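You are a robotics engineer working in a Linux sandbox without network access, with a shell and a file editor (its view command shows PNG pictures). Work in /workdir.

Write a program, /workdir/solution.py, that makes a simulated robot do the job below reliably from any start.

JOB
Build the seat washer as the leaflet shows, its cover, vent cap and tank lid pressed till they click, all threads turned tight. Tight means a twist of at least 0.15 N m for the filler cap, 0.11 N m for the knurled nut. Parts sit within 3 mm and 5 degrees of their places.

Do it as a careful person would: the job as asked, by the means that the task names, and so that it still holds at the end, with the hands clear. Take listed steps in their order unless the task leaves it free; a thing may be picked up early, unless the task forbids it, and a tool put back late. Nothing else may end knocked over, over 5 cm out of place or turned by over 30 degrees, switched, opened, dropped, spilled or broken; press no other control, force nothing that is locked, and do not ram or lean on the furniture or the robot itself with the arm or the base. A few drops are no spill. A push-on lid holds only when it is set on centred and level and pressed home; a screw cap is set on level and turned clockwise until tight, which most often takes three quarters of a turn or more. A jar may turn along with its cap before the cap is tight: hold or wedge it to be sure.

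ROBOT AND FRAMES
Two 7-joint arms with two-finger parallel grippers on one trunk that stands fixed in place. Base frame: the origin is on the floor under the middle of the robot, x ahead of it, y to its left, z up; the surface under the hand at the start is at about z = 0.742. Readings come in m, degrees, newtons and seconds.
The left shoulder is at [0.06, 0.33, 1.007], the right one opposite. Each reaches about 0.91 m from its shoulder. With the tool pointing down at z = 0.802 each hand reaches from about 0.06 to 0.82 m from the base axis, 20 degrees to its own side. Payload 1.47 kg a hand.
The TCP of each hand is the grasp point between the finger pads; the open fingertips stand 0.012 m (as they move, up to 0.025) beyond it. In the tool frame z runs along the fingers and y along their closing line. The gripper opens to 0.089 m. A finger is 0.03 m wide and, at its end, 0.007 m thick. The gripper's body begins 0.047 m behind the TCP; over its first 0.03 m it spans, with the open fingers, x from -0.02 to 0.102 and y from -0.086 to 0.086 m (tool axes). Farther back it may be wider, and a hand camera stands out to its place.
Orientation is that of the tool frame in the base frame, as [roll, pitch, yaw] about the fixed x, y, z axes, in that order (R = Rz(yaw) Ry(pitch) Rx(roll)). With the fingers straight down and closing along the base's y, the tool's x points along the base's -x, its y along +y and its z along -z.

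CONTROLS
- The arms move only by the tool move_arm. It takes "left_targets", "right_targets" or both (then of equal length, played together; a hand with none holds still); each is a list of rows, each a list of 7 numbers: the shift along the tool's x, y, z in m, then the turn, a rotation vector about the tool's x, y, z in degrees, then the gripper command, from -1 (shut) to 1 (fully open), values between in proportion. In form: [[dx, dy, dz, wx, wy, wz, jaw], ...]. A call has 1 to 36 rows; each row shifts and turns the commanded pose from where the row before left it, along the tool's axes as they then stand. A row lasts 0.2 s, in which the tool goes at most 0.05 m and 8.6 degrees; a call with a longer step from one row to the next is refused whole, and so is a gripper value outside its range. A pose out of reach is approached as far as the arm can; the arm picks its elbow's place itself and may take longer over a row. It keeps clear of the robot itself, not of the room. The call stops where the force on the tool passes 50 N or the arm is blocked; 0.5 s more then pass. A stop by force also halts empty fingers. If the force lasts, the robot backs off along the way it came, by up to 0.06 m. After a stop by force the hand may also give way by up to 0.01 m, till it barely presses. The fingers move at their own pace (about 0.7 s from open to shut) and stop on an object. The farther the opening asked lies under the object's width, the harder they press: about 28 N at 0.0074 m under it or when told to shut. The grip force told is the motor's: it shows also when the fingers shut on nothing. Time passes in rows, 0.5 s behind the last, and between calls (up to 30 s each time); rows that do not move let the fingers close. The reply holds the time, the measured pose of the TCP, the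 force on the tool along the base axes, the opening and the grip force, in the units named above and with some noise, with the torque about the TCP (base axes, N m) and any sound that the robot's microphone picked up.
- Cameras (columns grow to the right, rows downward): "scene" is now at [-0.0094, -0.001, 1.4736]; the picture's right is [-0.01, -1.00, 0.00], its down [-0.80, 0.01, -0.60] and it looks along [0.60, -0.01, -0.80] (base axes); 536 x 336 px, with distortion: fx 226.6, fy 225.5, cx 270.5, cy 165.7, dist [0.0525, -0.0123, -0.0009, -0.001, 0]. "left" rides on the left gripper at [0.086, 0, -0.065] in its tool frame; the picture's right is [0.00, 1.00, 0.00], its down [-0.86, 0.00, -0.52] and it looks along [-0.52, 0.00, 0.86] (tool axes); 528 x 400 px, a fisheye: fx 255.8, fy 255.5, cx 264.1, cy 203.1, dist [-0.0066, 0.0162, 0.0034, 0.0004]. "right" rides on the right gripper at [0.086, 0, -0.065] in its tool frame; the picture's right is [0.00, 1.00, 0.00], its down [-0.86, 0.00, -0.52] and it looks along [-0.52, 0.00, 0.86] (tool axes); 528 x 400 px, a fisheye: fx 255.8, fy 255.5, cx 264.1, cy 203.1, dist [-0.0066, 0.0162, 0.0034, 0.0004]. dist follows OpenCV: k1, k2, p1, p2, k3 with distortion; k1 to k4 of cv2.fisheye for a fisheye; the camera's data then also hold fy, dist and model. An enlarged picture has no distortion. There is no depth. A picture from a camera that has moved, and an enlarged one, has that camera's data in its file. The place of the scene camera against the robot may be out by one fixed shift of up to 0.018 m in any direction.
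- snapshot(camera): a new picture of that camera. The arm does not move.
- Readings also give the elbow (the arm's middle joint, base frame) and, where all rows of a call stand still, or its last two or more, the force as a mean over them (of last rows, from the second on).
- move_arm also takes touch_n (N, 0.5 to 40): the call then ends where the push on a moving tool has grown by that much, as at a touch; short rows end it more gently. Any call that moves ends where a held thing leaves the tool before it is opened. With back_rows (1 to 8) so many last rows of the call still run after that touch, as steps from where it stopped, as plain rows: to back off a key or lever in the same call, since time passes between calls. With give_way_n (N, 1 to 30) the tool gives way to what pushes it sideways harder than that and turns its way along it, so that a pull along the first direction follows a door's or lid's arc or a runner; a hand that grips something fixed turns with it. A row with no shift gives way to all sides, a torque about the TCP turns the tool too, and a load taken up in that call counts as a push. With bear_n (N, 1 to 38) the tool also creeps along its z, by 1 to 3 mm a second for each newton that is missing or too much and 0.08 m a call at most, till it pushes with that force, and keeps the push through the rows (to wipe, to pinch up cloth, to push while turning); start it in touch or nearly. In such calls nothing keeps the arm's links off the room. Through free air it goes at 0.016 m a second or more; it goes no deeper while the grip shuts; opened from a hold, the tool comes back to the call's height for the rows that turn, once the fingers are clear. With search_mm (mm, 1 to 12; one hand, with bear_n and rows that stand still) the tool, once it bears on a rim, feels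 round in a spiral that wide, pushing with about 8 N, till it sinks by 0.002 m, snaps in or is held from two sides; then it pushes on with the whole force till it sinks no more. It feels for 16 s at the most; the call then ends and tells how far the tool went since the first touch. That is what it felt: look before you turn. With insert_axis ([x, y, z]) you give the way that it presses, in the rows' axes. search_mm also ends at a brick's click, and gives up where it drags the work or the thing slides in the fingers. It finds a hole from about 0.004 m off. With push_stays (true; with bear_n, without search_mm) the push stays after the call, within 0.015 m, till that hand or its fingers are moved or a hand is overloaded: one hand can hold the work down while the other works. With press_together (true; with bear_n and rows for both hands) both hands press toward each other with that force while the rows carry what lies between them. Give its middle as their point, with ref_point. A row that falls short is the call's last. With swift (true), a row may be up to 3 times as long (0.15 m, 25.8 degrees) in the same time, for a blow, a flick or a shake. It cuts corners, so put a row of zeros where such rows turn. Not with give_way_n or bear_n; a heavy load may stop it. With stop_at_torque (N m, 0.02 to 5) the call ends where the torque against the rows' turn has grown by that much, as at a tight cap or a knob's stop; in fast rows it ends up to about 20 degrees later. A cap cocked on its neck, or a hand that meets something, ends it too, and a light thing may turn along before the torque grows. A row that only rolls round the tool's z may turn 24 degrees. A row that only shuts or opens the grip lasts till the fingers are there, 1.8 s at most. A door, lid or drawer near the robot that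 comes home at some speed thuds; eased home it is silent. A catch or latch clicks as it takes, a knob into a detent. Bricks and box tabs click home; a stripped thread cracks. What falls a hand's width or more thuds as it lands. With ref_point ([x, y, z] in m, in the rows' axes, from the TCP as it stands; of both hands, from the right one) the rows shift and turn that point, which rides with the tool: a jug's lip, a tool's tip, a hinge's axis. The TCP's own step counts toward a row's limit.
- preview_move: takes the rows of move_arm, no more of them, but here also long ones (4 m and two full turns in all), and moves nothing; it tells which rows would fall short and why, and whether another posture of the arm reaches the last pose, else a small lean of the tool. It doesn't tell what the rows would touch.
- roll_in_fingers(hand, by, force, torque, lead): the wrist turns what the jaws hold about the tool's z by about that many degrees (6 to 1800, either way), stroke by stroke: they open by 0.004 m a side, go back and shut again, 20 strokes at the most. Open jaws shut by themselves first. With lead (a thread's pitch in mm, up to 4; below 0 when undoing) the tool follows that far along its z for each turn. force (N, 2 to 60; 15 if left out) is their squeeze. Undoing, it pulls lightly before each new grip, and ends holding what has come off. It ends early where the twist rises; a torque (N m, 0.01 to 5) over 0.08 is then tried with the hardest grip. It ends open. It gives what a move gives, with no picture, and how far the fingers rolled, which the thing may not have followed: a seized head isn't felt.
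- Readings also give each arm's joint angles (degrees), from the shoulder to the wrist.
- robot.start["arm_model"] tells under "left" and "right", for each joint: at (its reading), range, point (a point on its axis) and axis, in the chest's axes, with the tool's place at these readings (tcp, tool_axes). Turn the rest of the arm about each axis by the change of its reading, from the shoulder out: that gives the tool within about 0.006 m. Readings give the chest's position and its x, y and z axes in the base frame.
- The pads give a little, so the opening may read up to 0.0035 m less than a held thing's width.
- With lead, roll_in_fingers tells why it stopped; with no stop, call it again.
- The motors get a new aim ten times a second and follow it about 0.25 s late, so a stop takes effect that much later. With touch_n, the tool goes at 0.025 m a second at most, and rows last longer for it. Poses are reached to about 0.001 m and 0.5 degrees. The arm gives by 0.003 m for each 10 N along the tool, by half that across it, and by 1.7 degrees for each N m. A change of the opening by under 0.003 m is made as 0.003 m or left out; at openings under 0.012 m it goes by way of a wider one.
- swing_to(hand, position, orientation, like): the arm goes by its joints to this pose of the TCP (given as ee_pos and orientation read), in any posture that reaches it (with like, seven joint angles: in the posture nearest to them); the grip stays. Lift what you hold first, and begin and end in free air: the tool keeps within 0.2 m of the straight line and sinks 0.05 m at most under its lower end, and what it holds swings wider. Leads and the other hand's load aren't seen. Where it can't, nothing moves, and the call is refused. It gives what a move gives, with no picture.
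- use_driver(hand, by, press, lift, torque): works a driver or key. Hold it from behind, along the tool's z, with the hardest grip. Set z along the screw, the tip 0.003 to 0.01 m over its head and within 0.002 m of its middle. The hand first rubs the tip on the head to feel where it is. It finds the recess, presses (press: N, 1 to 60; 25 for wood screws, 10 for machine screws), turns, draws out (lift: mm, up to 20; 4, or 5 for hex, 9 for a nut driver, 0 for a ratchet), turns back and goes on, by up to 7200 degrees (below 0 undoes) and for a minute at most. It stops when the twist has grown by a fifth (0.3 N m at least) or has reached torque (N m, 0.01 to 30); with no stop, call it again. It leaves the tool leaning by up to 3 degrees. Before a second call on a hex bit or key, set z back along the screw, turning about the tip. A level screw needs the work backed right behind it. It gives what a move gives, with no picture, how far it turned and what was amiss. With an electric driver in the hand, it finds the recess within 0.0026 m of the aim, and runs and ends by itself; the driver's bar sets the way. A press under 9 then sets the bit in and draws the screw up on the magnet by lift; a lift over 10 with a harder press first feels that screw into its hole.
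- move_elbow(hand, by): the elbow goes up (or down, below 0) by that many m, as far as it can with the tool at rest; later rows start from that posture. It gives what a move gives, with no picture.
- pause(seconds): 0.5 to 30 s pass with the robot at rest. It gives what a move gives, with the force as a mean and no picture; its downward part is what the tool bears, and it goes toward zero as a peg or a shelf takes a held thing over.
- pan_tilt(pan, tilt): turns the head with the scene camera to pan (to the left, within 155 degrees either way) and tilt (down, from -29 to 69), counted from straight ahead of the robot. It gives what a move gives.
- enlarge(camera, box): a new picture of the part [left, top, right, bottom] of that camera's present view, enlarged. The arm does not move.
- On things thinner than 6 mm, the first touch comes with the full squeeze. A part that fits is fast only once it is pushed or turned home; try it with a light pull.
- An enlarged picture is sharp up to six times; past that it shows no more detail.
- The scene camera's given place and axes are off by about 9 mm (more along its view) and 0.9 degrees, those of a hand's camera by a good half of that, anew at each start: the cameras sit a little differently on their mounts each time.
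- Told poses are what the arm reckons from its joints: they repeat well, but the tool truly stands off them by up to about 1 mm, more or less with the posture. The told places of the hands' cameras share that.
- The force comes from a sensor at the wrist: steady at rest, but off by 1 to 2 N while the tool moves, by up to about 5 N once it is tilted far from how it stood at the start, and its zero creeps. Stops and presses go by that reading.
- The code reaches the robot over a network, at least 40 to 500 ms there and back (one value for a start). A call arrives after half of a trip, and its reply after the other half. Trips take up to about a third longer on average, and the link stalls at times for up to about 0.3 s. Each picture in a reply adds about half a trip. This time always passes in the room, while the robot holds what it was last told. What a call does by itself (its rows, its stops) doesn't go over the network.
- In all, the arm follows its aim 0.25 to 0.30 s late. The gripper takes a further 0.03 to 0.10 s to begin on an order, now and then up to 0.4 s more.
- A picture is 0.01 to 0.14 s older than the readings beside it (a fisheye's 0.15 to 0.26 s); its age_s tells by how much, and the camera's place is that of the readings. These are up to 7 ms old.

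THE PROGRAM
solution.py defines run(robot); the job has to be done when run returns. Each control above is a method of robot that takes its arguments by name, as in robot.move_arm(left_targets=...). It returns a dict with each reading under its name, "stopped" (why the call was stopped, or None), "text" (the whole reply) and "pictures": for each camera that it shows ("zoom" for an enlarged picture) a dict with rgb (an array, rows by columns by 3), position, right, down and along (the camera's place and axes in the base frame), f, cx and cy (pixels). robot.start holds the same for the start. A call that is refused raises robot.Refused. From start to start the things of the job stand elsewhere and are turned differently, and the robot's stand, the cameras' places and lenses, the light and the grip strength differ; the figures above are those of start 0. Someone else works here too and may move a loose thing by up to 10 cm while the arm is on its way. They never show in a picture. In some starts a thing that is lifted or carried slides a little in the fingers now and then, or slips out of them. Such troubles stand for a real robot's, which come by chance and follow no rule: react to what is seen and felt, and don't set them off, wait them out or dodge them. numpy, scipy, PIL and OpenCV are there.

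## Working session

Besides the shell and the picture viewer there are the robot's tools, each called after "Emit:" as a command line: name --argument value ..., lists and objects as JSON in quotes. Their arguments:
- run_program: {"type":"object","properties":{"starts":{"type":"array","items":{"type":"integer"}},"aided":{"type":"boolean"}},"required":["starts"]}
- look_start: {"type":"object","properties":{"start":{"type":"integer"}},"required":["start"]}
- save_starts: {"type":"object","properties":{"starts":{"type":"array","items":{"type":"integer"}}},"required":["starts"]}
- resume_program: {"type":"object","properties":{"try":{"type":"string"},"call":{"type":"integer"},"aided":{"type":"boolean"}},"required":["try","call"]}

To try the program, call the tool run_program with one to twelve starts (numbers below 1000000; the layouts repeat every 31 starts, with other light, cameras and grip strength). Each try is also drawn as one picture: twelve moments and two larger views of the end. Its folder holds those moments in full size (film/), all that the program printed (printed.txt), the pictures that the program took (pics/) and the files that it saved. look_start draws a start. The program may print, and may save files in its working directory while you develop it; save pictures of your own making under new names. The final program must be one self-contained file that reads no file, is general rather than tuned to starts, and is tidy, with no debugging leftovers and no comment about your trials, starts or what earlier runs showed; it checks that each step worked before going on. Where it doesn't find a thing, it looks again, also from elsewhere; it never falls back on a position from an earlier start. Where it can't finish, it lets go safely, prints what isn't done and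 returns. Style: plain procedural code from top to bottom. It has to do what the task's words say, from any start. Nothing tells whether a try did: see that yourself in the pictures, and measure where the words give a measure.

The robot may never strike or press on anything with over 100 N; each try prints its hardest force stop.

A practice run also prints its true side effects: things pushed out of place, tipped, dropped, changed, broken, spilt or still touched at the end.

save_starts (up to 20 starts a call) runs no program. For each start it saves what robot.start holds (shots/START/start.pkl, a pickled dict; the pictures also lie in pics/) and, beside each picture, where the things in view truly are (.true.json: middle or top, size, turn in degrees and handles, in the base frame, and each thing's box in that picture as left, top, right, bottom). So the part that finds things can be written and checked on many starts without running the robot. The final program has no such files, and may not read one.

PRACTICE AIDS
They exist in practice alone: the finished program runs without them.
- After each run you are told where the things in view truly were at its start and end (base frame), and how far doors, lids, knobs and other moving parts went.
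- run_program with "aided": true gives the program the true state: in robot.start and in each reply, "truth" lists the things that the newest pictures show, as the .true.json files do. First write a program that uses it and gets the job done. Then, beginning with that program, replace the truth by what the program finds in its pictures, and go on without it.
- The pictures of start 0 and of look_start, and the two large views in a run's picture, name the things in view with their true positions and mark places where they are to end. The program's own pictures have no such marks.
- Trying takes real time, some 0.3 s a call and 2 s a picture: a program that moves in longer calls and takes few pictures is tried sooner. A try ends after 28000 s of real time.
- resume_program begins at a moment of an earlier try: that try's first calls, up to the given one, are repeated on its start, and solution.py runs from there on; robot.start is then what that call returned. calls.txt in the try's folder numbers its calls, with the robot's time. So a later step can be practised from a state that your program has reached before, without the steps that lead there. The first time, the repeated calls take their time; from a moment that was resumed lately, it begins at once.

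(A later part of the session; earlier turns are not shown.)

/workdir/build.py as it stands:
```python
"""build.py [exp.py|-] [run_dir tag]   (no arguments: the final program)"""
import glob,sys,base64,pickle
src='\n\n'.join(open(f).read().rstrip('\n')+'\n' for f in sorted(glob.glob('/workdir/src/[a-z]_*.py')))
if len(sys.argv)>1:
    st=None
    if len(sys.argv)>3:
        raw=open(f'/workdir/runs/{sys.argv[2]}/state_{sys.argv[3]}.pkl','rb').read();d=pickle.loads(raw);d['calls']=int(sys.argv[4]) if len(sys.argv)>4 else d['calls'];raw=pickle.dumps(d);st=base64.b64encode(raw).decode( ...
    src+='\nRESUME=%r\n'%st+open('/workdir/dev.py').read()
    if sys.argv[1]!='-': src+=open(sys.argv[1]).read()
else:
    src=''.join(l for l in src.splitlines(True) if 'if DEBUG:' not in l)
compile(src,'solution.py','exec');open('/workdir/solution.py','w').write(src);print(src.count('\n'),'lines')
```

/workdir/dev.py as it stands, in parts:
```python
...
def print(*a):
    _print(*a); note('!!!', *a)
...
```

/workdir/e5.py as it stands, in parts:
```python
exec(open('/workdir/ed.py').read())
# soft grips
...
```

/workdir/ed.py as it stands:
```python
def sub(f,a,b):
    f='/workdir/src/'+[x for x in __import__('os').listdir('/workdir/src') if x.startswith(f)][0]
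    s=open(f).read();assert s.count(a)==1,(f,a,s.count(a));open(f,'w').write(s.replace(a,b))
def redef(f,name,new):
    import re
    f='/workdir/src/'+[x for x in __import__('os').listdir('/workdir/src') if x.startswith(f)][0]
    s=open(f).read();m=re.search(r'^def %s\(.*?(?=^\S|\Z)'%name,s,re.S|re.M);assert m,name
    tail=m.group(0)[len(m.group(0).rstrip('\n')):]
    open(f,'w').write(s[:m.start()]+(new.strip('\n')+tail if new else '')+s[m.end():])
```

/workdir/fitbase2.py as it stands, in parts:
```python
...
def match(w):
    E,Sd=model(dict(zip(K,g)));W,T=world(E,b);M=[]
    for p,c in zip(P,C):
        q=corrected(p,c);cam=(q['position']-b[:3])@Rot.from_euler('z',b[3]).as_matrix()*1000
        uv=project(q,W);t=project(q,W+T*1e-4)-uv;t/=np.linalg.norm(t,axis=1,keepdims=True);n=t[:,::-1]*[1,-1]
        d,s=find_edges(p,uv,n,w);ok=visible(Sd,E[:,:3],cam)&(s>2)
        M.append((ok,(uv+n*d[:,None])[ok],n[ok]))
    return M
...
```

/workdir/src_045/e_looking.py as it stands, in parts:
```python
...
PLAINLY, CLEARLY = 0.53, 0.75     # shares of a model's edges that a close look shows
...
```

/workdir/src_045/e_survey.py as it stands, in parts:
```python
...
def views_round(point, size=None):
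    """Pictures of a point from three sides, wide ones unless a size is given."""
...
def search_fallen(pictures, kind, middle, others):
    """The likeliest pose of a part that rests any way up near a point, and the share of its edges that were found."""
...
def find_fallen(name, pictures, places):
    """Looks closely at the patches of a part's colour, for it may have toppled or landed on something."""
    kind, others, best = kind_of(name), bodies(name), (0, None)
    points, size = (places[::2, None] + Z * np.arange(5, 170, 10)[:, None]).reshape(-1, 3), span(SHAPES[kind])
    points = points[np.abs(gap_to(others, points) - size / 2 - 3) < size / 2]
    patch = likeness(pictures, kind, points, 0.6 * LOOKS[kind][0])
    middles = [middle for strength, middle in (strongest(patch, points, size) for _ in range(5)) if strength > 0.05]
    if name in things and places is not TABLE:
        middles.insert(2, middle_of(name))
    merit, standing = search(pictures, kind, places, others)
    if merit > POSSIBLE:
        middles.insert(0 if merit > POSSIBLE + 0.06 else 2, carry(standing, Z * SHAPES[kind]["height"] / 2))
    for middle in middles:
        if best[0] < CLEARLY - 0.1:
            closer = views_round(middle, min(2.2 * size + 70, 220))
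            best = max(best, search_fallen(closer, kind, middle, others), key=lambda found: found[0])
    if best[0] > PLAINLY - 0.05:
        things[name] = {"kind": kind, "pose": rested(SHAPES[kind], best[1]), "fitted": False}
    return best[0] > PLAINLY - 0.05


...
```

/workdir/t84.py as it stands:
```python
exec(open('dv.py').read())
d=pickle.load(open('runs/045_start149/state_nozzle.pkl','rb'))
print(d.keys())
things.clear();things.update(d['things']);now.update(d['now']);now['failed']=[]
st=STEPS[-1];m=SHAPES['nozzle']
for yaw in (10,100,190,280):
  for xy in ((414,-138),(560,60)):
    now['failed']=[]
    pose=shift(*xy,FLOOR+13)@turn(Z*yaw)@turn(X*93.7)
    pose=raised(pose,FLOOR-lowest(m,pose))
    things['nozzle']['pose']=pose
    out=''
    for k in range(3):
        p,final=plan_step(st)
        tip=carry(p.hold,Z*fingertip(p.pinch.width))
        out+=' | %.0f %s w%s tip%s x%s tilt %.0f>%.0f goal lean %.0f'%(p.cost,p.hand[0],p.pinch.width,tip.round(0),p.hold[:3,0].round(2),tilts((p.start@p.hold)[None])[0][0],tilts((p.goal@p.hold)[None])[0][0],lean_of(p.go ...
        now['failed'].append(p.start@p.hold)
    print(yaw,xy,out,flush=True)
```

```bash
cd /workdir && export OMP_NUM_THREADS=1 && grep -n -A3 'for middle in middles' src/e_survey.py >/dev/null && python3 - <<'E'
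exec(open('/workdir/ed.py').read())
s=open('/workdir/src/e_survey.py').read()
import re
i=s.index('    for middle in middles:\n        if best[0] < CLEARLY');print(s[i:i+600])
E
```

```text
    for middle in middles:
        if best[0] < CLEARLY - 0.1:
            closer = views_round(middle, min(2.2 * size + 70, 220))
            best = max(best, search_fallen(closer, kind, middle, others), key=lambda found: found[0])
    if best[0] > PLAINLY - 0.05:
        things[name] = {"kind": kind, "pose": rested(SHAPES[kind], best[1]), "fitted": False}
    return best[0] > PLAINLY - 0.05


def seek(name):
    """Looks for a thing that isn't where it was: first round that place, then all over the table."""
    pictures, can_fall = [], name != "base"
    if name in things:
        places, p
```

```bash
cd /workdir && python3 - <<'E'
import glob,re
for f in sorted(glob.glob('runs/0[34]*/log.txt')):
    cur=[]
    for l in open(f):
        m=re.match(r'\s*fallen (.*?) \[.*?\] ([\d.]+) (.*)',l)
        if m: cur.append((float(m.group(2)),m.group(3)[:50]))
        if 'sought' in l or l.startswith('SEEK'):
            s=[c for c in cur if c[0]>0.45]
            if len(s)>1: print(f[5:20],s,l.strip()[:60])
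            cur=[]
E
```

```text
035_start11/log [(0.7, '[645.45 122.72 766.41] tilt 5.0 yaw 1.1'), (0.72, '[646.06 123.4  777.34] tilt 177.3 yaw 180.0')] sought first seal [646.06 123.4  777.34] tilt 177.3 yaw 180.
035_start12/log [(0.51, '[ 383.42 -177.21  752.27] tilt 98.2 yaw -172.6'), (0.77, '[436.37  74.26 751.7 ] tilt 177.3 yaw 128.2')] sought first seal [436.37  74.26 751.7 ] tilt 177.3 yaw 128.
035_start40/log [(0.53, '[621.95 206.51 743.95] tilt 29.3 yaw 149.8'), (0.58, '[640.18 200.04 799.38] tilt 70.5 yaw -93.3'), (0.52, '[627.26 211.58 751.03] tilt 77.0 yaw 140.6')] sought nut [640.18 200.04 799.38] tilt 70.5 yaw -93.3
035_start40/log [(0.54, '[618.77 211.34 756.31] tilt 157.4 yaw 91.1'), (0.62, '[639.87 178.23 783.6 ] tilt 92.0 yaw -81.5')] sought nut [639.87 178.23 783.6 ] tilt 92.0 yaw -81.5
035_start40/log [(0.53, '[617.59 211.51 755.84] tilt 150.7 yaw 120.1'), (0.6, '[647.12 191.78 780.69] tilt 87.4 yaw -95.6')] sought nut [647.12 191.78 780.69] tilt 87.4 yaw -95.6
035_start40/log [(0.55, '[618.02 211.7  758.11] tilt 154.9 yaw 128.6'), (0.55, '[637.82 186.44 798.48] tilt 107.0 yaw -86.2')] sought nut [637.82 186.44 798.48] tilt 107.0 yaw -86.2
035_start40/log [(0.54, '[622.78 207.94 755.61] tilt 147.9 yaw -29.9'), (0.58, '[639.91 177.84 777.68] tilt 91.8 yaw -82.2')] sought nut [639.91 177.84 777.68] tilt 91.8 yaw -82.2
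035_start40/log [(0.55, '[622.21 207.67 758.08] tilt 152.0 yaw -59.8'), (0.64, '[643.98 191.6  778.94] tilt 86.1 yaw -95.9')] sought nut [643.98 191.6  778.94] tilt 86.1 yaw -95.9
038_start41/log [(0.52, '[509.62 180.17 742.33] tilt 1.3 yaw 5.0'), (0.53, '[509.12 180.45 735.27] tilt 2.0 yaw -0.0'), (0.57, '[508.54 179.85 741.32] tilt 0.9 yaw 102.7'), (0.51, '[509.94 179.37 744.82] tilt 3.2 yaw 102.8')] sought first seal [508.54 179.85 742.  ] tilt 0.0 yaw 102.7
038_start70/log [(0.63, '[ 596.65 -329.24  775.18] tilt 53.4 yaw -87.0'), (0.71, '[ 596.69 -329.06  775.66] tilt 54.0 yaw -87.4')] sought waste [ 596.69 -329.06  771.99] tilt 54.0 yaw -87.4
038_start70/log [(0.64, '[ 596.52 -329.54  775.97] tilt 54.5 yaw -87.4'), (0.63, '[ 596.72 -329.6   776.31] tilt 54.5 yaw -87.4'), (0.71, '[ 596.66 -329.21  775.81] tilt 54.0 yaw -87.6')] sought waste [ 596.66 -329.21  771.94] tilt 54.0 yaw -87.6
038_start94/log [(0.59, '[596.83 -55.59 742.76] tilt 2.7 yaw 51.5'), (0.76, '[597.59 -54.55 742.71] tilt 0.2 yaw 0.0')] sought float [597.59 -54.55 742.  ] tilt 0.0 yaw 0.0
040_start2/log. [(0.62, '[ 421.32 -278.71  741.81] tilt 1.2 yaw 102.8'), (0.92, '[ 421.66 -278.41  740.88] tilt 0.6 yaw -51.4')] sought float [ 421.66 -278.41  742.  ] tilt 0.0 yaw -51.4
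040_start4/log. [(0.57, '[ 532.69 -168.41  772.98] tilt 90.6 yaw -155.0'), (0.54, '[ 533.31 -167.87  770.87] tilt 89.0 yaw 25.4')] sought vent [ 532.69 -168.41  771.66] tilt 90.6 yaw -155.0
040_start5/log. [(0.63, '[625.62 104.57 790.37] tilt 87.3 yaw 175.5'), (0.75, '[625.58 105.06 790.62] tilt 86.3 yaw 176.0')] sought clean [625.58 105.06 789.9 ] tilt 86.3 yaw 176.0
040_start8/log. [(0.62, '[ 355.65 -318.78  765.6 ] tilt 109.8 yaw -179.1'), (0.57, '[ 367.37 -185.76  756.79] tilt 73.9 yaw -172.7'), (0.63, '[ 355.67 -318.64  764.51] tilt 109.4 yaw -179.7'), (0.56, '[ 364.32 -153.05  747.36] tilt 73.1 yaw -172.9'), (0.5, '[ 329.58 -225.68  763.63] tilt 107.7 yaw -180.0'), (0.61, '[ 365.05 -309.8   749.16] tilt 73.2 yaw -172.9')] sought strainer [ 355.67 -318.64  764.04] tilt 109.4 yaw -17
040_start8/log. [(0.6, '[ 392.98 -316.97  754.36] tilt 77.5 yaw -171.2'), (0.61, '[ 356.05 -318.69  766.09] tilt 109.1 yaw 165.5'), (0.58, '[ 363.96 -259.18  745.98] tilt 73.4 yaw 172.8'), (0.64, '[ 366.71 -307.98  754.77] tilt 74.0 yaw -172.6'), (0.64, '[ 366.73 -313.55  754.76] tilt 73.9 yaw -172.6')] sought strainer [ 366.71 -307.98  752.75] tilt 74.0 yaw -172
040_start9/log. [(0.52, '[ 740.51 -204.91  828.6 ] tilt 0.3 yaw -0.3'), (0.61, '[ 787.07 -189.71  786.92] tilt 97.9 yaw -71.5')] sought lid [ 787.07 -189.71  785.2 ] tilt 97.9 yaw -71.5
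040_start9/log. [(0.5, '[ 740.77 -205.11  828.13] tilt 0.5 yaw 180.0'), (0.56, '[ 740.55 -204.99  828.24] tilt 1.1 yaw -0.2')] sought lid [ 740.55 -204.99  828.24] tilt 1.1 yaw -0.2
042_start51/log [(0.59, '[638.81 -90.76 766.67] tilt 1.6 yaw 97.1'), (0.62, '[635.9  -90.72 765.98] tilt 3.4 yaw 97.6')] sought nozzle [635.9  -90.72 765.98] tilt 3.4 yaw 97.6
045_start133/lo [(0.65, '[582.8  296.51 772.66] tilt 90.9 yaw 43.2'), (0.68, '[535.63 249.09 769.2 ] tilt 90.1 yaw 175.8')] sought clean [535.63 249.09 771.94] tilt 90.1 yaw 175.8
```

```bash
cd /workdir && export OMP_NUM_THREADS=1 && python3 - <<'E'
exec(open('/workdir/ed.py').read())
sub('e_survey','''            closer = views_round(middle, min(2.2 * size + 70, 220))
            best = max(best, search_fallen(closer, kind, middle, others), key=lambda found: found[0])
''','''            found = search_fallen(views_round(middle, min(2.2 * size + 70, 220)), kind, middle, others)
            if found[0] > best[0] + 0.04:
                best = found
''')
E
python3 t84.py | head -2 && python3 build.py - && cp -r src src_046
```

```text
dict_keys(['now', 'things', 'calls', 'extra'])
10 (414, -138)  | 22 r w54.2 tip[-0.  4. 58.] x[-0.    0.71 -0.71] tilt 49>45 goal lean 0 | 23 r w54.2 tip[ 0.  1. 67.] x[-0.   -0.5   0.87] tilt 34>60 goal lean 0 | 24 r w54.2 tip[-0.  6. 70.] x[-0.    0.71 -0.71] tilt 49>45 goal lean 0
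2241 lines
Traceback (most recent call last):
  File "/workdir/t84.py", line 18, in <module>
    print(yaw,xy,out,flush=True)
    ~~~~~^^^^^^^^^^^^^^^^^^^^^^^
BrokenPipeError: [Errno 32] Broken pipe
Exception ignored on flushing sys.stdout:
BrokenPipeError: [Errno 32] Broken pipe
```

Emit:
run_program --starts '[155,158,161,163,166,168,170,172,174,176,179,181]'

```text
start 155: the program ran to its end; ended at 1218 s after 541 calls; force stops 0; side effects: none; picture: runs/046_start155/film.png
truly, at the start (base frame, m): washer base middle [0.586, -0.073, 0.766], turned -87.0 degrees; tank seal middle [0.382, -0.011, 0.746], turned -57.0 degrees; tank seal middle [0.521, 0.136, 0.746], turned -7.0 degrees; clean tank middle [0.648, 0.149, 0.799], turned 78.0 degrees; strainer middle [0.7, 0.02, 0.753], turned -45.0 degrees; waste tank middle [0.664, -0.361, 0.79], turned 71.0 degrees; float middle [0.462, -0.286, 0.751], turned -85.0 degrees; motor boot middle [0.453, 0.106, 0.76], turned 82.0 degrees; motor middle [0.463, -0.093, 0.782], turned 117.0 degrees; impeller middle [0.462, 0.031, 0.748], turned 106.0 degrees; foam filter middle [0.396, -0.238, 0.751], turned -7.0 degrees; brush nozzle middle [0.39, -0.122, 0.786], turned 82.0 degrees; filler cap middle [0.594, 0.249, 0.754], turned -25.0 degrees; tank lid middle [0.54, -0.373, 0.756], turned -117.0 degrees; knurled nut middle [0.415, 0.21, 0.748], turned 31.0 degrees; motor cover middle [0.458, -0.165, 0.794], turned -95.0 degrees
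truly, at the end (base frame, m): washer base middle [0.586, -0.073, 0.766], turned -87.0 degrees; tank seal middle [0.581, 0.02, 0.77], turned -64.0 degrees; tank seal middle [0.591, -0.167, 0.77], turned -19.0 degrees; clean tank middle [0.581, 0.021, 0.832], turned 94.0 degrees; strainer middle [0.581, 0.021, 0.885], turned -41.0 degrees; waste tank middle [0.592, -0.167, 0.823], turned 93.0 degrees; float middle [0.592, -0.167, 0.85], turned 24.0 degrees; motor boot middle [0.587, -0.073, 0.784], turned 8.0 degrees; motor middle [0.587, -0.073, 0.811], turned 129.0 degrees; impeller middle [0.587, -0.073, 0.834], turned 178.0 degrees; foam filter middle [0.586, -0.073, 0.871], turned 69.0 degrees; brush nozzle middle [0.534, -0.076, 0.81], turned -87.0 degrees; filler cap middle [0.581, 0.021, 0.889], turned -4.0 degrees; tank lid middle [0.592, -0.167, 0.88], turned -87.0 degrees; knurled nut middle [0.587, -0.073, 0.846], turned 67.0 degrees; motor cover middle [0.586, -0.073, 0.818], turned -62.0 degrees
nut: it slipped out of the fingers
The seat washer is built.

start 158: the program ran to its end; ended at 1320 s after 610 calls; force stops 0; side effects: none; picture: runs/046_start158/film.png
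truly, at the start (base frame, m): washer base middle [0.722, -0.151, 0.766], turned -95.0 degrees; tank seal middle [0.642, 0.134, 0.746], turned -84.0 degrees; tank seal middle [0.81, 0.121, 0.746], turned 17.0 degrees; clean tank middle [0.724, 0.127, 0.799], turned -84.0 degrees; strainer middle [0.584, -0.131, 0.753], turned 23.0 degrees; waste tank middle [0.801, -0.376, 0.79], turned -72.0 degrees; float middle [0.45, -0.314, 0.751], turned -61.0 degrees; motor boot middle [0.508, 0.085, 0.76], turned 18.0 degrees; motor middle [0.487, 0.001, 0.782], turned -47.0 degrees; impeller middle [0.492, -0.19, 0.748], turned 69.0 degrees; foam filter middle [0.542, -0.274, 0.751], turned -167.0 degrees; brush nozzle middle [0.548, -0.377, 0.786], turned -134.0 degrees; filler cap middle [0.788, 0.047, 0.754], turned -26.0 degrees; tank lid middle [0.634, -0.374, 0.756], turned -165.0 degrees; knurled nut middle [0.698, 0.028, 0.748], turned 121.0 degrees; motor cover middle [0.49, -0.098, 0.771], turned 166.0 degrees
truly, at the end (base frame, m): washer base middle [0.722, -0.151, 0.766], turned -95.0 degrees; tank seal middle [0.731, -0.057, 0.77], turned 62.0 degrees; clean tank middle [0.731, -0.057, 0.832], turned 86.0 degrees; strainer middle [0.731, -0.057, 0.885], turned -12.0 degrees; waste tank middle [0.714, -0.244, 0.823], turned -95.0 degrees; float middle [0.715, -0.244, 0.85], turned 10.0 degrees; motor boot middle [0.722, -0.15, 0.784], turned 8.0 degrees; motor middle [0.722, -0.15, 0.811], turned 23.0 degrees; impeller middle [0.722, -0.15, 0.834], turned 111.0 degrees; foam filter middle [0.723, -0.15, 0.871], turned -113.0 degrees; brush nozzle middle [0.671, -0.145, 0.81], turned -95.0 degrees; filler cap middle [0.731, -0.057, 0.889], turned -26.0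 degrees; tank lid middle [0.714, -0.244, 0.878], turned 85.0 degrees; knurled nut middle [0.722, -0.15, 0.846], turned 139.0 degrees; motor cover middle [0.722, -0.151, 0.818], turned -95.0 degrees; vent cap middle [0.722, -0.151, 0.874], turned -155.0 degrees
second seal: it isn't where it was
The seat washer is built.

start 161: the program ran to its end; ended at 1210 s after 552 calls; force stops 0; side effects: none; picture: runs/046_start161/film.png
truly, at the start (base frame, m): washer base middle [0.678, 0.074, 0.766], turned -92.0 degrees; tank seal middle [0.505, 0.205, 0.746], turned -68.0 degrees; tank seal middle [0.621, 0.274, 0.746], turned -178.0 degrees; clean tank middle [0.706, 0.325, 0.799], turned 60.0 degrees; strainer middle [0.545, 0.256, 0.753], turned -97.0 degrees; waste tank middle [0.821, -0.208, 0.79], turned 93.0 degrees; float middle [0.535, 0.07, 0.751], turned -8.0 degrees; motor boot middle [0.507, 0.138, 0.76], turned 111.0 degrees; motor middle [0.517, 0.32, 0.782], turned 86.0 degrees; impeller middle [0.541, 0.384, 0.748], turned -103.0 degrees; foam filter middle [0.56, -0.063, 0.751], turned 176.0 degrees; brush nozzle middle [0.811, -0.087, 0.786], turned -179.0 degrees; filler cap middle [0.802, 0.234, 0.754], turned -9.0 degrees; tank lid middle [0.667, -0.18, 0.756], turned 167.0 degrees; knurled nut middle [0.493, -0.1, 0.748], turned 122.0 degrees; motor cover middle [0.484, 0.007, 0.771], turned 179.0 degrees
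truly, at the end (base frame, m): washer base middle [0.679, 0.074, 0.766], turned -92.0 degrees; tank seal middle [0.682, 0.167, 0.77], turned -16.0 degrees; tank seal middle [0.675, -0.021, 0.77], turned 30.0 degrees; clean tank middle [0.683, 0.167, 0.832], turned 89.0 degrees; strainer middle [0.683, 0.167, 0.885], turned -128.0 degrees; waste tank middle [0.676, -0.021, 0.823], turned 88.0 degrees; float middle [0.676, -0.02, 0.85], turned 20.0 degrees; motor boot middle [0.679, 0.073, 0.784], turned 134.0 degrees; motor middle [0.679, 0.073, 0.811], turned 152.0 degrees; impeller middle [0.679, 0.074, 0.834], turned 9.0 degrees; foam filter middle [0.679, 0.073, 0.871], turned 144.0 degrees; brush nozzle middle [0.627, 0.075, 0.81], turned 87.0 degrees; filler cap middle [0.683, 0.167, 0.889], turned 9.0 degrees; tank lid middle [0.676, -0.021, 0.878], turned 88.0 degrees; motor cover middle [0.679, 0.074, 0.818], turned 154.0 degrees; vent cap middle [0.679, 0.074, 0.874], turned -110.0 degrees
vent: it isn't where it was
The seat washer is built.

start 163: the program ran to its end; ended at 1236 s after 604 calls; force stops 0; side effects: none; picture: runs/046_start163/film.png
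truly, at the start (base frame, m): washer base middle [0.612, -0.136, 0.766], turned -88.0 degrees; tank seal middle [0.434, -0.034, 0.746], turned 165.0 degrees; tank seal middle [0.424, 0.171, 0.746], turned -108.0 degrees; clean tank middle [0.669, 0.136, 0.799], turned 91.0 degrees; strainer middle [0.444, 0.054, 0.753], turned -62.0 degrees; waste tank middle [0.711, -0.4, 0.79], turned 79.0 degrees; float middle [0.725, -0.156, 0.751], turned 115.0 degrees; motor boot middle [0.494, -0.213, 0.76], turned -100.0 degrees; motor middle [0.49, 0.133, 0.782], turned 23.0 degrees; impeller middle [0.496, -0.131, 0.748], turned -95.0 degrees; foam filter middle [0.413, -0.245, 0.751], turned 15.0 degrees; brush nozzle middle [0.645, -0.335, 0.791], turned 0.0 degrees; filler cap middle [0.663, 0.044, 0.754], turned -96.0 degrees; tank lid middle [0.554, -0.416, 0.756], turned 100.0 degrees; knurled nut middle [0.464, -0.322, 0.748], turned -179.0 degrees; motor cover middle [0.365, 0.022, 0.771], turned 88.0 degrees
truly, at the end (base frame, m): washer base middle [0.612, -0.136, 0.766], turned -88.0 degrees; tank seal middle [0.609, -0.043, 0.77], turned -161.0 degrees; tank seal middle [0.616, -0.23, 0.77], turned 8.0 degrees; clean tank middle [0.609, -0.043, 0.832], turned 93.0 degrees; strainer middle [0.609, -0.043, 0.885], turned -74.0 degrees; waste tank middle [0.617, -0.231, 0.823], turned 92.0 degrees; float middle [0.617, -0.23, 0.85], turned 147.0 degrees; motor boot middle [0.613, -0.137, 0.784], turned -102.0 degrees; motor middle [0.613, -0.137, 0.811], turned 36.0 degrees; impeller middle [0.613, -0.137, 0.834], turned -80.0 degrees; foam filter middle [0.613, -0.137, 0.871], turned 17.0 degrees; brush nozzle middle [0.56, -0.138, 0.81], turned 92.0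 degrees; filler cap middle [0.609, -0.043, 0.889], turned -60.0 degrees; tank lid middle [0.617, -0.231, 0.878], turned 92.0 degrees; knurled nut middle [0.613, -0.137, 0.846], turned 172.0 degrees; motor cover middle [0.612, -0.136, 0.818], turned -161.0 degrees
first seal: it slipped out of the fingers
first seal: something has been moved
clean: it slipped out of the fingers
The seat washer is built.

start 166: the program ran to its end; ended at 1301 s after 569 calls; force stops 0; side effects: none; picture: runs/046_start166/film.png
truly, at the start (base frame, m): washer base middle [0.648, 0.03, 0.766], turned -89.0 degrees; tank seal middle [0.768, 0.115, 0.746], turned -62.0 degrees; tank seal middle [0.441, 0.251, 0.746], turned 180.0 degrees; clean tank middle [0.732, 0.243, 0.799], turned -97.0 degrees; strainer middle [0.67, 0.331, 0.753], turned 131.0 degrees; waste tank middle [0.739, -0.266, 0.79], turned -37.0 degrees; float middle [0.436, -0.076, 0.751], turned -70.0 degrees; motor boot middle [0.603, 0.246, 0.76], turned -111.0 degrees; motor middle [0.431, 0.304, 0.782], turned -105.0 degrees; impeller middle [0.522, 0.085, 0.748], turned 130.0 degrees; foam filter middle [0.517, -0.214, 0.751], turned -99.0 degrees; brush nozzle middle [0.439, -0.138, 0.786], turned -140.0 degrees; filler cap middle [0.52, 0.163, 0.754], turned -160.0 degrees; tank lid middle [0.561, -0.326, 0.756], turned 101.0 degrees; knurled nut middle [0.514, -0.066, 0.748], turned -167.0 degrees; motor cover middle [0.424, 0.14, 0.771], turned -108.0 degrees
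truly, at the end (base frame, m): washer base middle [0.648, 0.03, 0.766], turned -89.0 degrees; tank seal middle [0.649, -0.064, 0.77], turned 23.0 degrees; tank seal middle [0.647, 0.124, 0.77], turned -156.0 degrees; clean tank middle [0.647, 0.124, 0.832], turned -89.0 degrees; strainer middle [0.648, 0.124, 0.885], turned 178.0 degrees; waste tank middle [0.65, -0.064, 0.823], turned -89.0 degrees; float middle [0.65, -0.063, 0.85], turned -56.0 degrees; motor boot middle [0.649, 0.03, 0.784], turned -113.0 degrees; motor middle [0.649, 0.03, 0.811], turned -30.0 degrees; impeller middle [0.649, 0.029, 0.834], turned 118.0 degrees; foam filter middle [0.648, 0.031, 0.871], turned -53.0 degrees; brush nozzle middle [0.596, 0.029, 0.81], turned 90.0 degrees; filler cap middle [0.647, 0.124, 0.889], turned 145.0 degrees; tank lid middle [0.65, -0.064, 0.878], turned 90.0 degrees; knurled nut middle [0.649, 0.029, 0.846], turned -174.0 degrees; motor cover middle [0.648, 0.03, 0.818], turned 106.0 degrees
second seal: it doesn't sit right
second seal: it has slid too far in the fingers
The seat washer is built.

start 168: the program ran to its end; ended at 1115 s after 533 calls; force stops 0; side effects: none; picture: runs/046_start168/film.png
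truly, at the start (base frame, m): washer base middle [0.695, -0.09, 0.766], turned -90.0 degrees; tank seal middle [0.602, 0.094, 0.746], turned -88.0 degrees; clean tank middle [0.683, 0.143, 0.799], turned 84.0 degrees; strainer middle [0.781, 0.083, 0.753], turned -144.0 degrees; waste tank middle [0.7, -0.379, 0.79], turned 2.0 degrees; float middle [0.657, -0.278, 0.751], turned -162.0 degrees; motor boot middle [0.533, 0.014, 0.76], turned -131.0 degrees; motor middle [0.49, -0.089, 0.782], turned 127.0 degrees; impeller middle [0.498, 0.089, 0.748], turned -88.0 degrees; foam filter middle [0.583, -0.316, 0.751], turned -98.0 degrees; brush nozzle middle [0.775, -0.343, 0.786], turned -114.0 degrees; filler cap middle [0.519, 0.18, 0.754], turned 22.0 degrees; tank lid middle [0.592, -0.41, 0.756], turned -55.0 degrees; knurled nut middle [0.812, -0.059, 0.748], turned 99.0 degrees; motor cover middle [0.573, -0.198, 0.771], turned 98.0 degrees; vent cap middle [0.48, -0.275, 0.753], turned 48.0 degrees
truly, at the end (base frame, m): washer base middle [0.695, -0.09, 0.766], turned -90.0 degrees; tank seal middle [0.695, -0.184, 0.77], turned -117.0 degrees; clean tank middle [0.696, 0.004, 0.832], turned 91.0 degrees; strainer middle [0.695, 0.005, 0.885], turned -116.0 degrees; waste tank middle [0.695, -0.184, 0.823], turned -90.0 degrees; float middle [0.695, -0.184, 0.85], turned -15.0 degrees; motor boot middle [0.696, -0.09, 0.784], turned 133.0 degrees; motor middle [0.696, -0.09, 0.811], turned 121.0 degrees; impeller middle [0.696, -0.089, 0.834], turned -109.0 degrees; foam filter middle [0.696, -0.089, 0.871], turned -22.0 degrees; brush nozzle middle [0.644, -0.09, 0.81], turned -90.0 degrees; filler cap middle [0.696, 0.004, 0.889], turned -166.0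 degrees; tank lid middle [0.695, -0.184, 0.878], turned -90.0 degrees; motor cover middle [0.695, -0.09, 0.818], turned -120.0 degrees; vent cap middle [0.695, -0.09, 0.874], turned 48.0 degrees; dip tube middle [0.55, -0.5, 0.814], turned -90.0 degrees
The seat washer is built.

start 170: the program ran to its end; ended at 1173 s after 563 calls; force stops 0; side effects: none; picture: runs/046_start170/film.png
truly, at the start (base frame, m): washer base middle [0.62, 0.082, 0.766], turned -91.0 degrees; tank seal middle [0.381, 0.168, 0.746], turned -31.0 degrees; tank seal middle [0.591, 0.268, 0.746], turned -23.0 degrees; clean tank middle [0.571, 0.38, 0.799], turned 96.0 degrees; strainer middle [0.398, 0.098, 0.753], turned -34.0 degrees; waste tank middle [0.66, -0.22, 0.79], turned -90.0 degrees; float middle [0.477, -0.079, 0.751], turned 54.0 degrees; motor boot middle [0.426, 0.257, 0.76], turned -114.0 degrees; motor middle [0.697, 0.255, 0.782], turned 99.0 degrees; impeller middle [0.477, 0.107, 0.748], turned 111.0 degrees; foam filter middle [0.405, -0.11, 0.751], turned -43.0 degrees; brush nozzle middle [0.703, -0.148, 0.786], turned -64.0 degrees; filler cap middle [0.415, 0.329, 0.754], turned -67.0 degrees; tank lid middle [0.534, -0.184, 0.756], turned 58.0 degrees; knurled nut middle [0.451, 0.191, 0.748], turned -66.0 degrees; motor cover middle [0.47, 0.007, 0.771], turned 150.0 degrees
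truly, at the end (base frame, m): washer base middle [0.621, 0.082, 0.766], turned -91.0 degrees; tank seal middle [0.619, -0.012, 0.77], turned -69.0 degrees; tank seal middle [0.622, 0.176, 0.77], turned 8.0 degrees; clean tank middle [0.622, 0.176, 0.832], turned 90.0 degrees; strainer middle [0.622, 0.176, 0.885], turned -26.0 degrees; waste tank middle [0.62, -0.012, 0.823], turned -91.0 degrees; float middle [0.62, -0.012, 0.85], turned 118.0 degrees; motor boot middle [0.621, 0.082, 0.784], turned -91.0 degrees; motor middle [0.622, 0.081, 0.811], turned 34.0 degrees; impeller middle [0.622, 0.082, 0.834], turned 78.0 degrees; foam filter middle [0.621, 0.082, 0.871], turned 30.0 degrees; brush nozzle middle [0.569, 0.083, 0.81], turned -90.0 degrees; filler cap middle [0.622, 0.176, 0.889], turned -91.0 degrees; tank lid middle [0.62, -0.012, 0.878], turned 90.0 degrees; knurled nut middle [0.622, 0.081, 0.846], turned -72.0 degrees; motor cover middle [0.621, 0.082, 0.818], turned -76.0 degrees
second seal: it slipped out of the fingers
float: it isn't where it was
The seat washer is built.

start 172: the program ran to its end; ended at 1066 s after 523 calls; force stops 0; side effects: none; picture: runs/046_start172/film.png
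truly, at the start (base frame, m): washer base middle [0.642, -0.123, 0.766], turned -91.0 degrees; tank seal middle [0.537, 0.048, 0.746], turned 156.0 degrees; tank seal middle [0.527, 0.167, 0.746], turned 29.0 degrees; clean tank middle [0.779, 0.16, 0.799], turned -21.0 degrees; strainer middle [0.765, -0.067, 0.753], turned 38.0 degrees; waste tank middle [0.704, -0.404, 0.79], turned -164.0 degrees; float middle [0.746, -0.306, 0.751], turned 131.0 degrees; motor boot middle [0.693, 0.113, 0.76], turned 9.0 degrees; motor middle [0.436, -0.166, 0.782], turned 174.0 degrees; impeller middle [0.607, 0.071, 0.748], turned -50.0 degrees; foam filter middle [0.442, -0.092, 0.751], turned -52.0 degrees; brush nozzle middle [0.608, -0.311, 0.786], turned 119.0 degrees; filler cap middle [0.463, 0.168, 0.754], turned 168.0 degrees; tank lid middle [0.479, -0.478, 0.756], turned 85.0 degrees; knurled nut middle [0.767, -0.146, 0.748], turned 166.0 degrees; motor cover middle [0.483, -0.262, 0.771], turned -44.0 degrees
truly, at the end (base frame, m): washer base middle [0.643, -0.123, 0.766], turned -91.0 degrees; tank seal middle [0.641, -0.217, 0.77], turned -159.0 degrees; tank seal middle [0.645, -0.029, 0.77], turned 37.0 degrees; clean tank middle [0.645, -0.029, 0.832], turned -90.0 degrees; waste tank middle [0.641, -0.217, 0.823], turned -91.0 degrees; float middle [0.641, -0.216, 0.85], turned 158.0 degrees; motor boot middle [0.643, -0.122, 0.784], turned -24.0 degrees; motor middle [0.643, -0.122, 0.811], turned -100.0 degrees; impeller middle [0.644, -0.122, 0.834], turned -82.0 degrees; foam filter middle [0.643, -0.123, 0.871], turned -67.0 degrees; brush nozzle middle [0.591, -0.121, 0.81], turned 89.0 degrees; filler cap middle [0.645, -0.029, 0.889],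 turned -116.0 degrees; tank lid middle [0.641, -0.217, 0.878], turned 89.0 degrees; knurled nut middle [0.643, -0.122, 0.846], turned 147.0 degrees; motor cover middle [0.643, -0.123, 0.818], turned 164.0 degrees; vent cap middle [0.643, -0.123, 0.874], turned 124.0 degrees
The seat washer is built.

start 174: the program ran to its end; ended at 1068 s after 513 calls; force stops 0; side effects: none; picture: runs/046_start174/film.png
truly, at the start (base frame, m): washer base middle [0.648, -0.024, 0.766], turned -92.0 degrees; tank seal middle [0.553, 0.154, 0.746], turned -164.0 degrees; tank seal middle [0.508, 0.259, 0.746], turned 132.0 degrees; clean tank middle [0.74, 0.275, 0.799], turned -132.0 degrees; strainer middle [0.466, -0.008, 0.753], turned 67.0 degrees; waste tank middle [0.731, -0.345, 0.79], turned -65.0 degrees; float middle [0.524, -0.374, 0.751], turned 144.0 degrees; motor boot middle [0.531, 0.073, 0.76], turned 87.0 degrees; motor middle [0.732, 0.159, 0.782], turned -2.0 degrees; impeller middle [0.604, -0.21, 0.748], turned 150.0 degrees; foam filter middle [0.464, -0.179, 0.751], turned 106.0 degrees; brush nozzle middle [0.761, -0.193, 0.786], turned 119.0 degrees; filler cap middle [0.769, 0.092, 0.754], turned -121.0 degrees; tank lid middle [0.618, -0.339, 0.756], turned -6.0 degrees; knurled nut middle [0.437, 0.223, 0.748], turned -75.0 degrees; motor cover middle [0.472, -0.093, 0.771], turned 172.0 degrees
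truly, at the end (base frame, m): washer base middle [0.649, -0.024, 0.766], turned -92.0 degrees; tank seal middle [0.652, 0.07, 0.77], turned -136.0 degrees; tank seal middle [0.645, -0.118, 0.77], turned 43.0 degrees; clean tank middle [0.653, 0.07, 0.832], turned -92.0 degrees; strainer middle [0.653, 0.071, 0.885], turned 95.0 degrees; waste tank middle [0.646, -0.117, 0.823], turned -92.0 degrees; float middle [0.646, -0.116, 0.85], turned 171.0 degrees; motor boot middle [0.649, -0.023, 0.784], turned 93.0 degrees; motor middle [0.649, -0.023, 0.811], turned 70.0 degrees; impeller middle [0.649, -0.023, 0.834], turned 152.0 degrees; foam filter middle [0.649, -0.023, 0.871], turned 119.0 degrees; brush nozzle middle [0.597, -0.022, 0.81], turned 88.0 degrees; filler cap middle [0.653, 0.07, 0.889], turned -119.0 degrees; tank lid middle [0.646, -0.117, 0.878], turned -92.0 degrees; knurled nut middle [0.649, -0.023, 0.846], turned -56.0 degrees; motor cover middle [0.649, -0.024, 0.818], turned -76.0 degrees
The seat washer is built.

start 176: the program ran to its end; ended at 1147 s after 554 calls; force stops 0; side effects: none; picture: runs/046_start176/film.png
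truly, at the start (base frame, m): washer base middle [0.595, -0.09, 0.766], turned -90.0 degrees; tank seal middle [0.644, 0.077, 0.746], turned -6.0 degrees; tank seal middle [0.575, 0.125, 0.746], turned -110.0 degrees; clean tank middle [0.544, 0.224, 0.799], turned 0.0 degrees; strainer middle [0.455, -0.013, 0.753], turned -31.0 degrees; waste tank middle [0.688, -0.346, 0.79], turned 40.0 degrees; float middle [0.374, -0.133, 0.751], turned -9.0 degrees; motor boot middle [0.662, 0.172, 0.76], turned -128.0 degrees; motor middle [0.436, 0.17, 0.782], turned 174.0 degrees; impeller middle [0.403, 0.066, 0.748], turned -73.0 degrees; foam filter middle [0.436, -0.251, 0.751], turned 154.0 degrees; brush nozzle middle [0.712, 0.018, 0.786], turned 22.0 degrees; filler cap middle [0.393, -0.037, 0.754], turned 11.0 degrees; tank lid middle [0.567, -0.382, 0.756], turned -165.0 degrees; knurled nut middle [0.515, -0.282, 0.748], turned 11.0 degrees; motor cover middle [0.456, -0.151, 0.771], turned 77.0 degrees
truly, at the end (base frame, m): washer base middle [0.595, -0.09, 0.766], turned -90.0 degrees; tank seal middle [0.595, 0.004, 0.77], turned 37.0 degrees; tank seal middle [0.595, -0.184, 0.77], turned -107.0 degrees; clean tank middle [0.596, 0.004, 0.832], turned 91.0 degrees; strainer middle [0.595, 0.005, 0.885], turned -46.0 degrees; waste tank middle [0.595, -0.183, 0.823], turned 90.0 degrees; float middle [0.596, -0.183, 0.85], turned 51.0 degrees; motor boot middle [0.596, -0.09, 0.784], turned -141.0 degrees; motor middle [0.596, -0.09, 0.811], turned -67.0 degrees; impeller middle [0.596, -0.09, 0.834], turned -42.0 degrees; foam filter middle [0.595, -0.089, 0.871], turned 132.0 degrees; brush nozzle middle [0.544, -0.09, 0.81], turned -90.0 degrees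; filler cap middle [0.596, 0.004, 0.889], turned 17.0 degrees; tank lid middle [0.595, -0.183, 0.878], turned 90.0 degrees; knurled nut middle [0.596, -0.09, 0.846], turned 17.0 degrees; motor cover middle [0.595, -0.09, 0.818], turned -120.0 degrees
foam: it isn't where it was
The seat washer is built.

start 179: the program ran to its end; ended at 1348 s after 544 calls; force stops 0; side effects: none; picture: runs/046_start179/film.png
truly, at the start (base frame, m): washer base middle [0.626, -0.041, 0.766], turned -90.0 degrees; tank seal middle [0.529, 0.29, 0.746], turned 71.0 degrees; tank seal middle [0.674, 0.143, 0.746], turned 164.0 degrees; clean tank middle [0.712, 0.298, 0.799], turned 180.0 degrees; strainer middle [0.745, 0.135, 0.753], turned -122.0 degrees; waste tank middle [0.757, -0.343, 0.79], turned 29.0 degrees; float middle [0.431, -0.23, 0.751], turned 146.0 degrees; motor boot middle [0.461, 0.16, 0.76], turned 146.0 degrees; motor middle [0.742, 0.068, 0.782], turned -46.0 degrees; impeller middle [0.433, 0.029, 0.748], turned -49.0 degrees; foam filter middle [0.749, -0.153, 0.751], turned -133.0 degrees; brush nozzle middle [0.485, -0.259, 0.786], turned 74.0 degrees; filler cap middle [0.6, 0.164, 0.754], turned -59.0 degrees; tank lid middle [0.584, -0.263, 0.756], turned 148.0 degrees; knurled nut middle [0.541, 0.157, 0.748], turned 21.0 degrees; motor cover middle [0.447, -0.139, 0.771], turned 30.0 degrees
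truly, at the end (base frame, m): washer base middle [0.627, -0.041, 0.766], turned -90.0 degrees; tank seal middle [0.627, -0.135, 0.77], turned -149.0 degrees; tank seal middle [0.627, 0.053, 0.77], turned -163.0 degrees; clean tank middle [0.627, 0.053, 0.832], turned -89.0 degrees; strainer middle [0.627, 0.053, 0.885], turned -78.0 degrees; waste tank middle [0.627, -0.135, 0.823], turned 90.0 degrees; float middle [0.627, -0.134, 0.85], turned 101.0 degrees; motor boot middle [0.627, -0.042, 0.784], turned 108.0 degrees; motor middle [0.627, -0.042, 0.811], turned 32.0 degrees; impeller middle [0.627, -0.042, 0.834], turned -13.0 degrees; foam filter middle [0.626, -0.041, 0.871], turned 47.0 degrees; brush nozzle middle [0.574, -0.041, 0.81], turned -91.0 degrees; filler cap middle [0.627, 0.053, 0.889], turned -157.0 degrees; tank lid middle [0.627, -0.135, 0.88], turned -90.0 degrees; knurled nut middle [0.627, -0.042, 0.846], turned 52.0 degrees; motor cover middle [0.627, -0.041, 0.818], turned -152.0 degrees
boot: it slipped out of the fingers
The seat washer is built.

start 181: the program ran to its end; ended at 1336 s after 563 calls; force stops 0; side effects: none; picture: runs/046_start181/film.png
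truly, at the start (base frame, m): washer base middle [0.645, -0.14, 0.766], turned -90.0 degrees; tank seal middle [0.684, 0.095, 0.746], turned 70.0 degrees; tank seal middle [0.773, 0.035, 0.746], turned 88.0 degrees; clean tank middle [0.782, 0.138, 0.799], turned 116.0 degrees; strainer middle [0.597, 0.1, 0.753], turned 176.0 degrees; waste tank middle [0.724, -0.377, 0.79], turned 121.0 degrees; float middle [0.518, -0.173, 0.751], turned 94.0 degrees; motor boot middle [0.522, 0.072, 0.76], turned 22.0 degrees; motor middle [0.535, -0.105, 0.782], turned -93.0 degrees; impeller middle [0.525, -0.027, 0.748], turned -88.0 degrees; foam filter middle [0.452, -0.153, 0.751], turned -108.0 degrees; brush nozzle middle [0.758, -0.166, 0.786], turned 55.0 degrees; filler cap middle [0.471, 0.155, 0.754], turned -101.0 degrees; tank lid middle [0.584, -0.457, 0.756], turned -89.0 degrees; knurled nut middle [0.627, -0.351, 0.748], turned 74.0 degrees; motor cover middle [0.551, -0.341, 0.771], turned -107.0 degrees
truly, at the end (base frame, m): washer base middle [0.646, -0.14, 0.766], turned -90.0 degrees; tank seal middle [0.645, -0.046, 0.77], turned 149.0 degrees; tank seal middle [0.646, -0.234, 0.77], turned 40.0 degrees; clean tank middle [0.646, -0.045, 0.832], turned 90.0 degrees; strainer middle [0.646, -0.045, 0.885], turned 160.0 degrees; waste tank middle [0.646, -0.233, 0.823], turned 90.0 degrees; float middle [0.646, -0.233, 0.85], turned 139.0 degrees; motor boot middle [0.645, -0.139, 0.784], turned -42.0 degrees; motor middle [0.645, -0.14, 0.811], turned -48.0 degrees; impeller middle [0.645, -0.139, 0.834], turned -39.0 degrees; foam filter middle [0.646, -0.14, 0.871], turned -79.0 degrees; brush nozzle middle [0.594, -0.14, 0.81], turned 90.0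 degrees; filler cap middle [0.646, -0.045, 0.889], turned -19.0 degrees; tank lid middle [0.646, -0.233, 0.878], turned -90.0 degrees; knurled nut middle [0.645, -0.14, 0.846], turned -39.0 degrees; motor cover middle [0.646, -0.14, 0.818], turned 151.0 degrees
second seal: it slipped out of the fingers
boot: it isn't where it was
The seat washer is built.
```

```bash
cd /workdir; grep -l -i 'dip tube' -r shots start0 runs --include=*.json --include=*.txt 2>/dev/null | head -20; ls runs/046_start168/film
```

```text
00_0s.png
01_37s.png
02_101s.png
03_130s.png
04_187s.png
05_265s.png
06_365s.png
07_506s.png
08_698s.png
09_820s.png
10_959s.png
11_1115s.png
```

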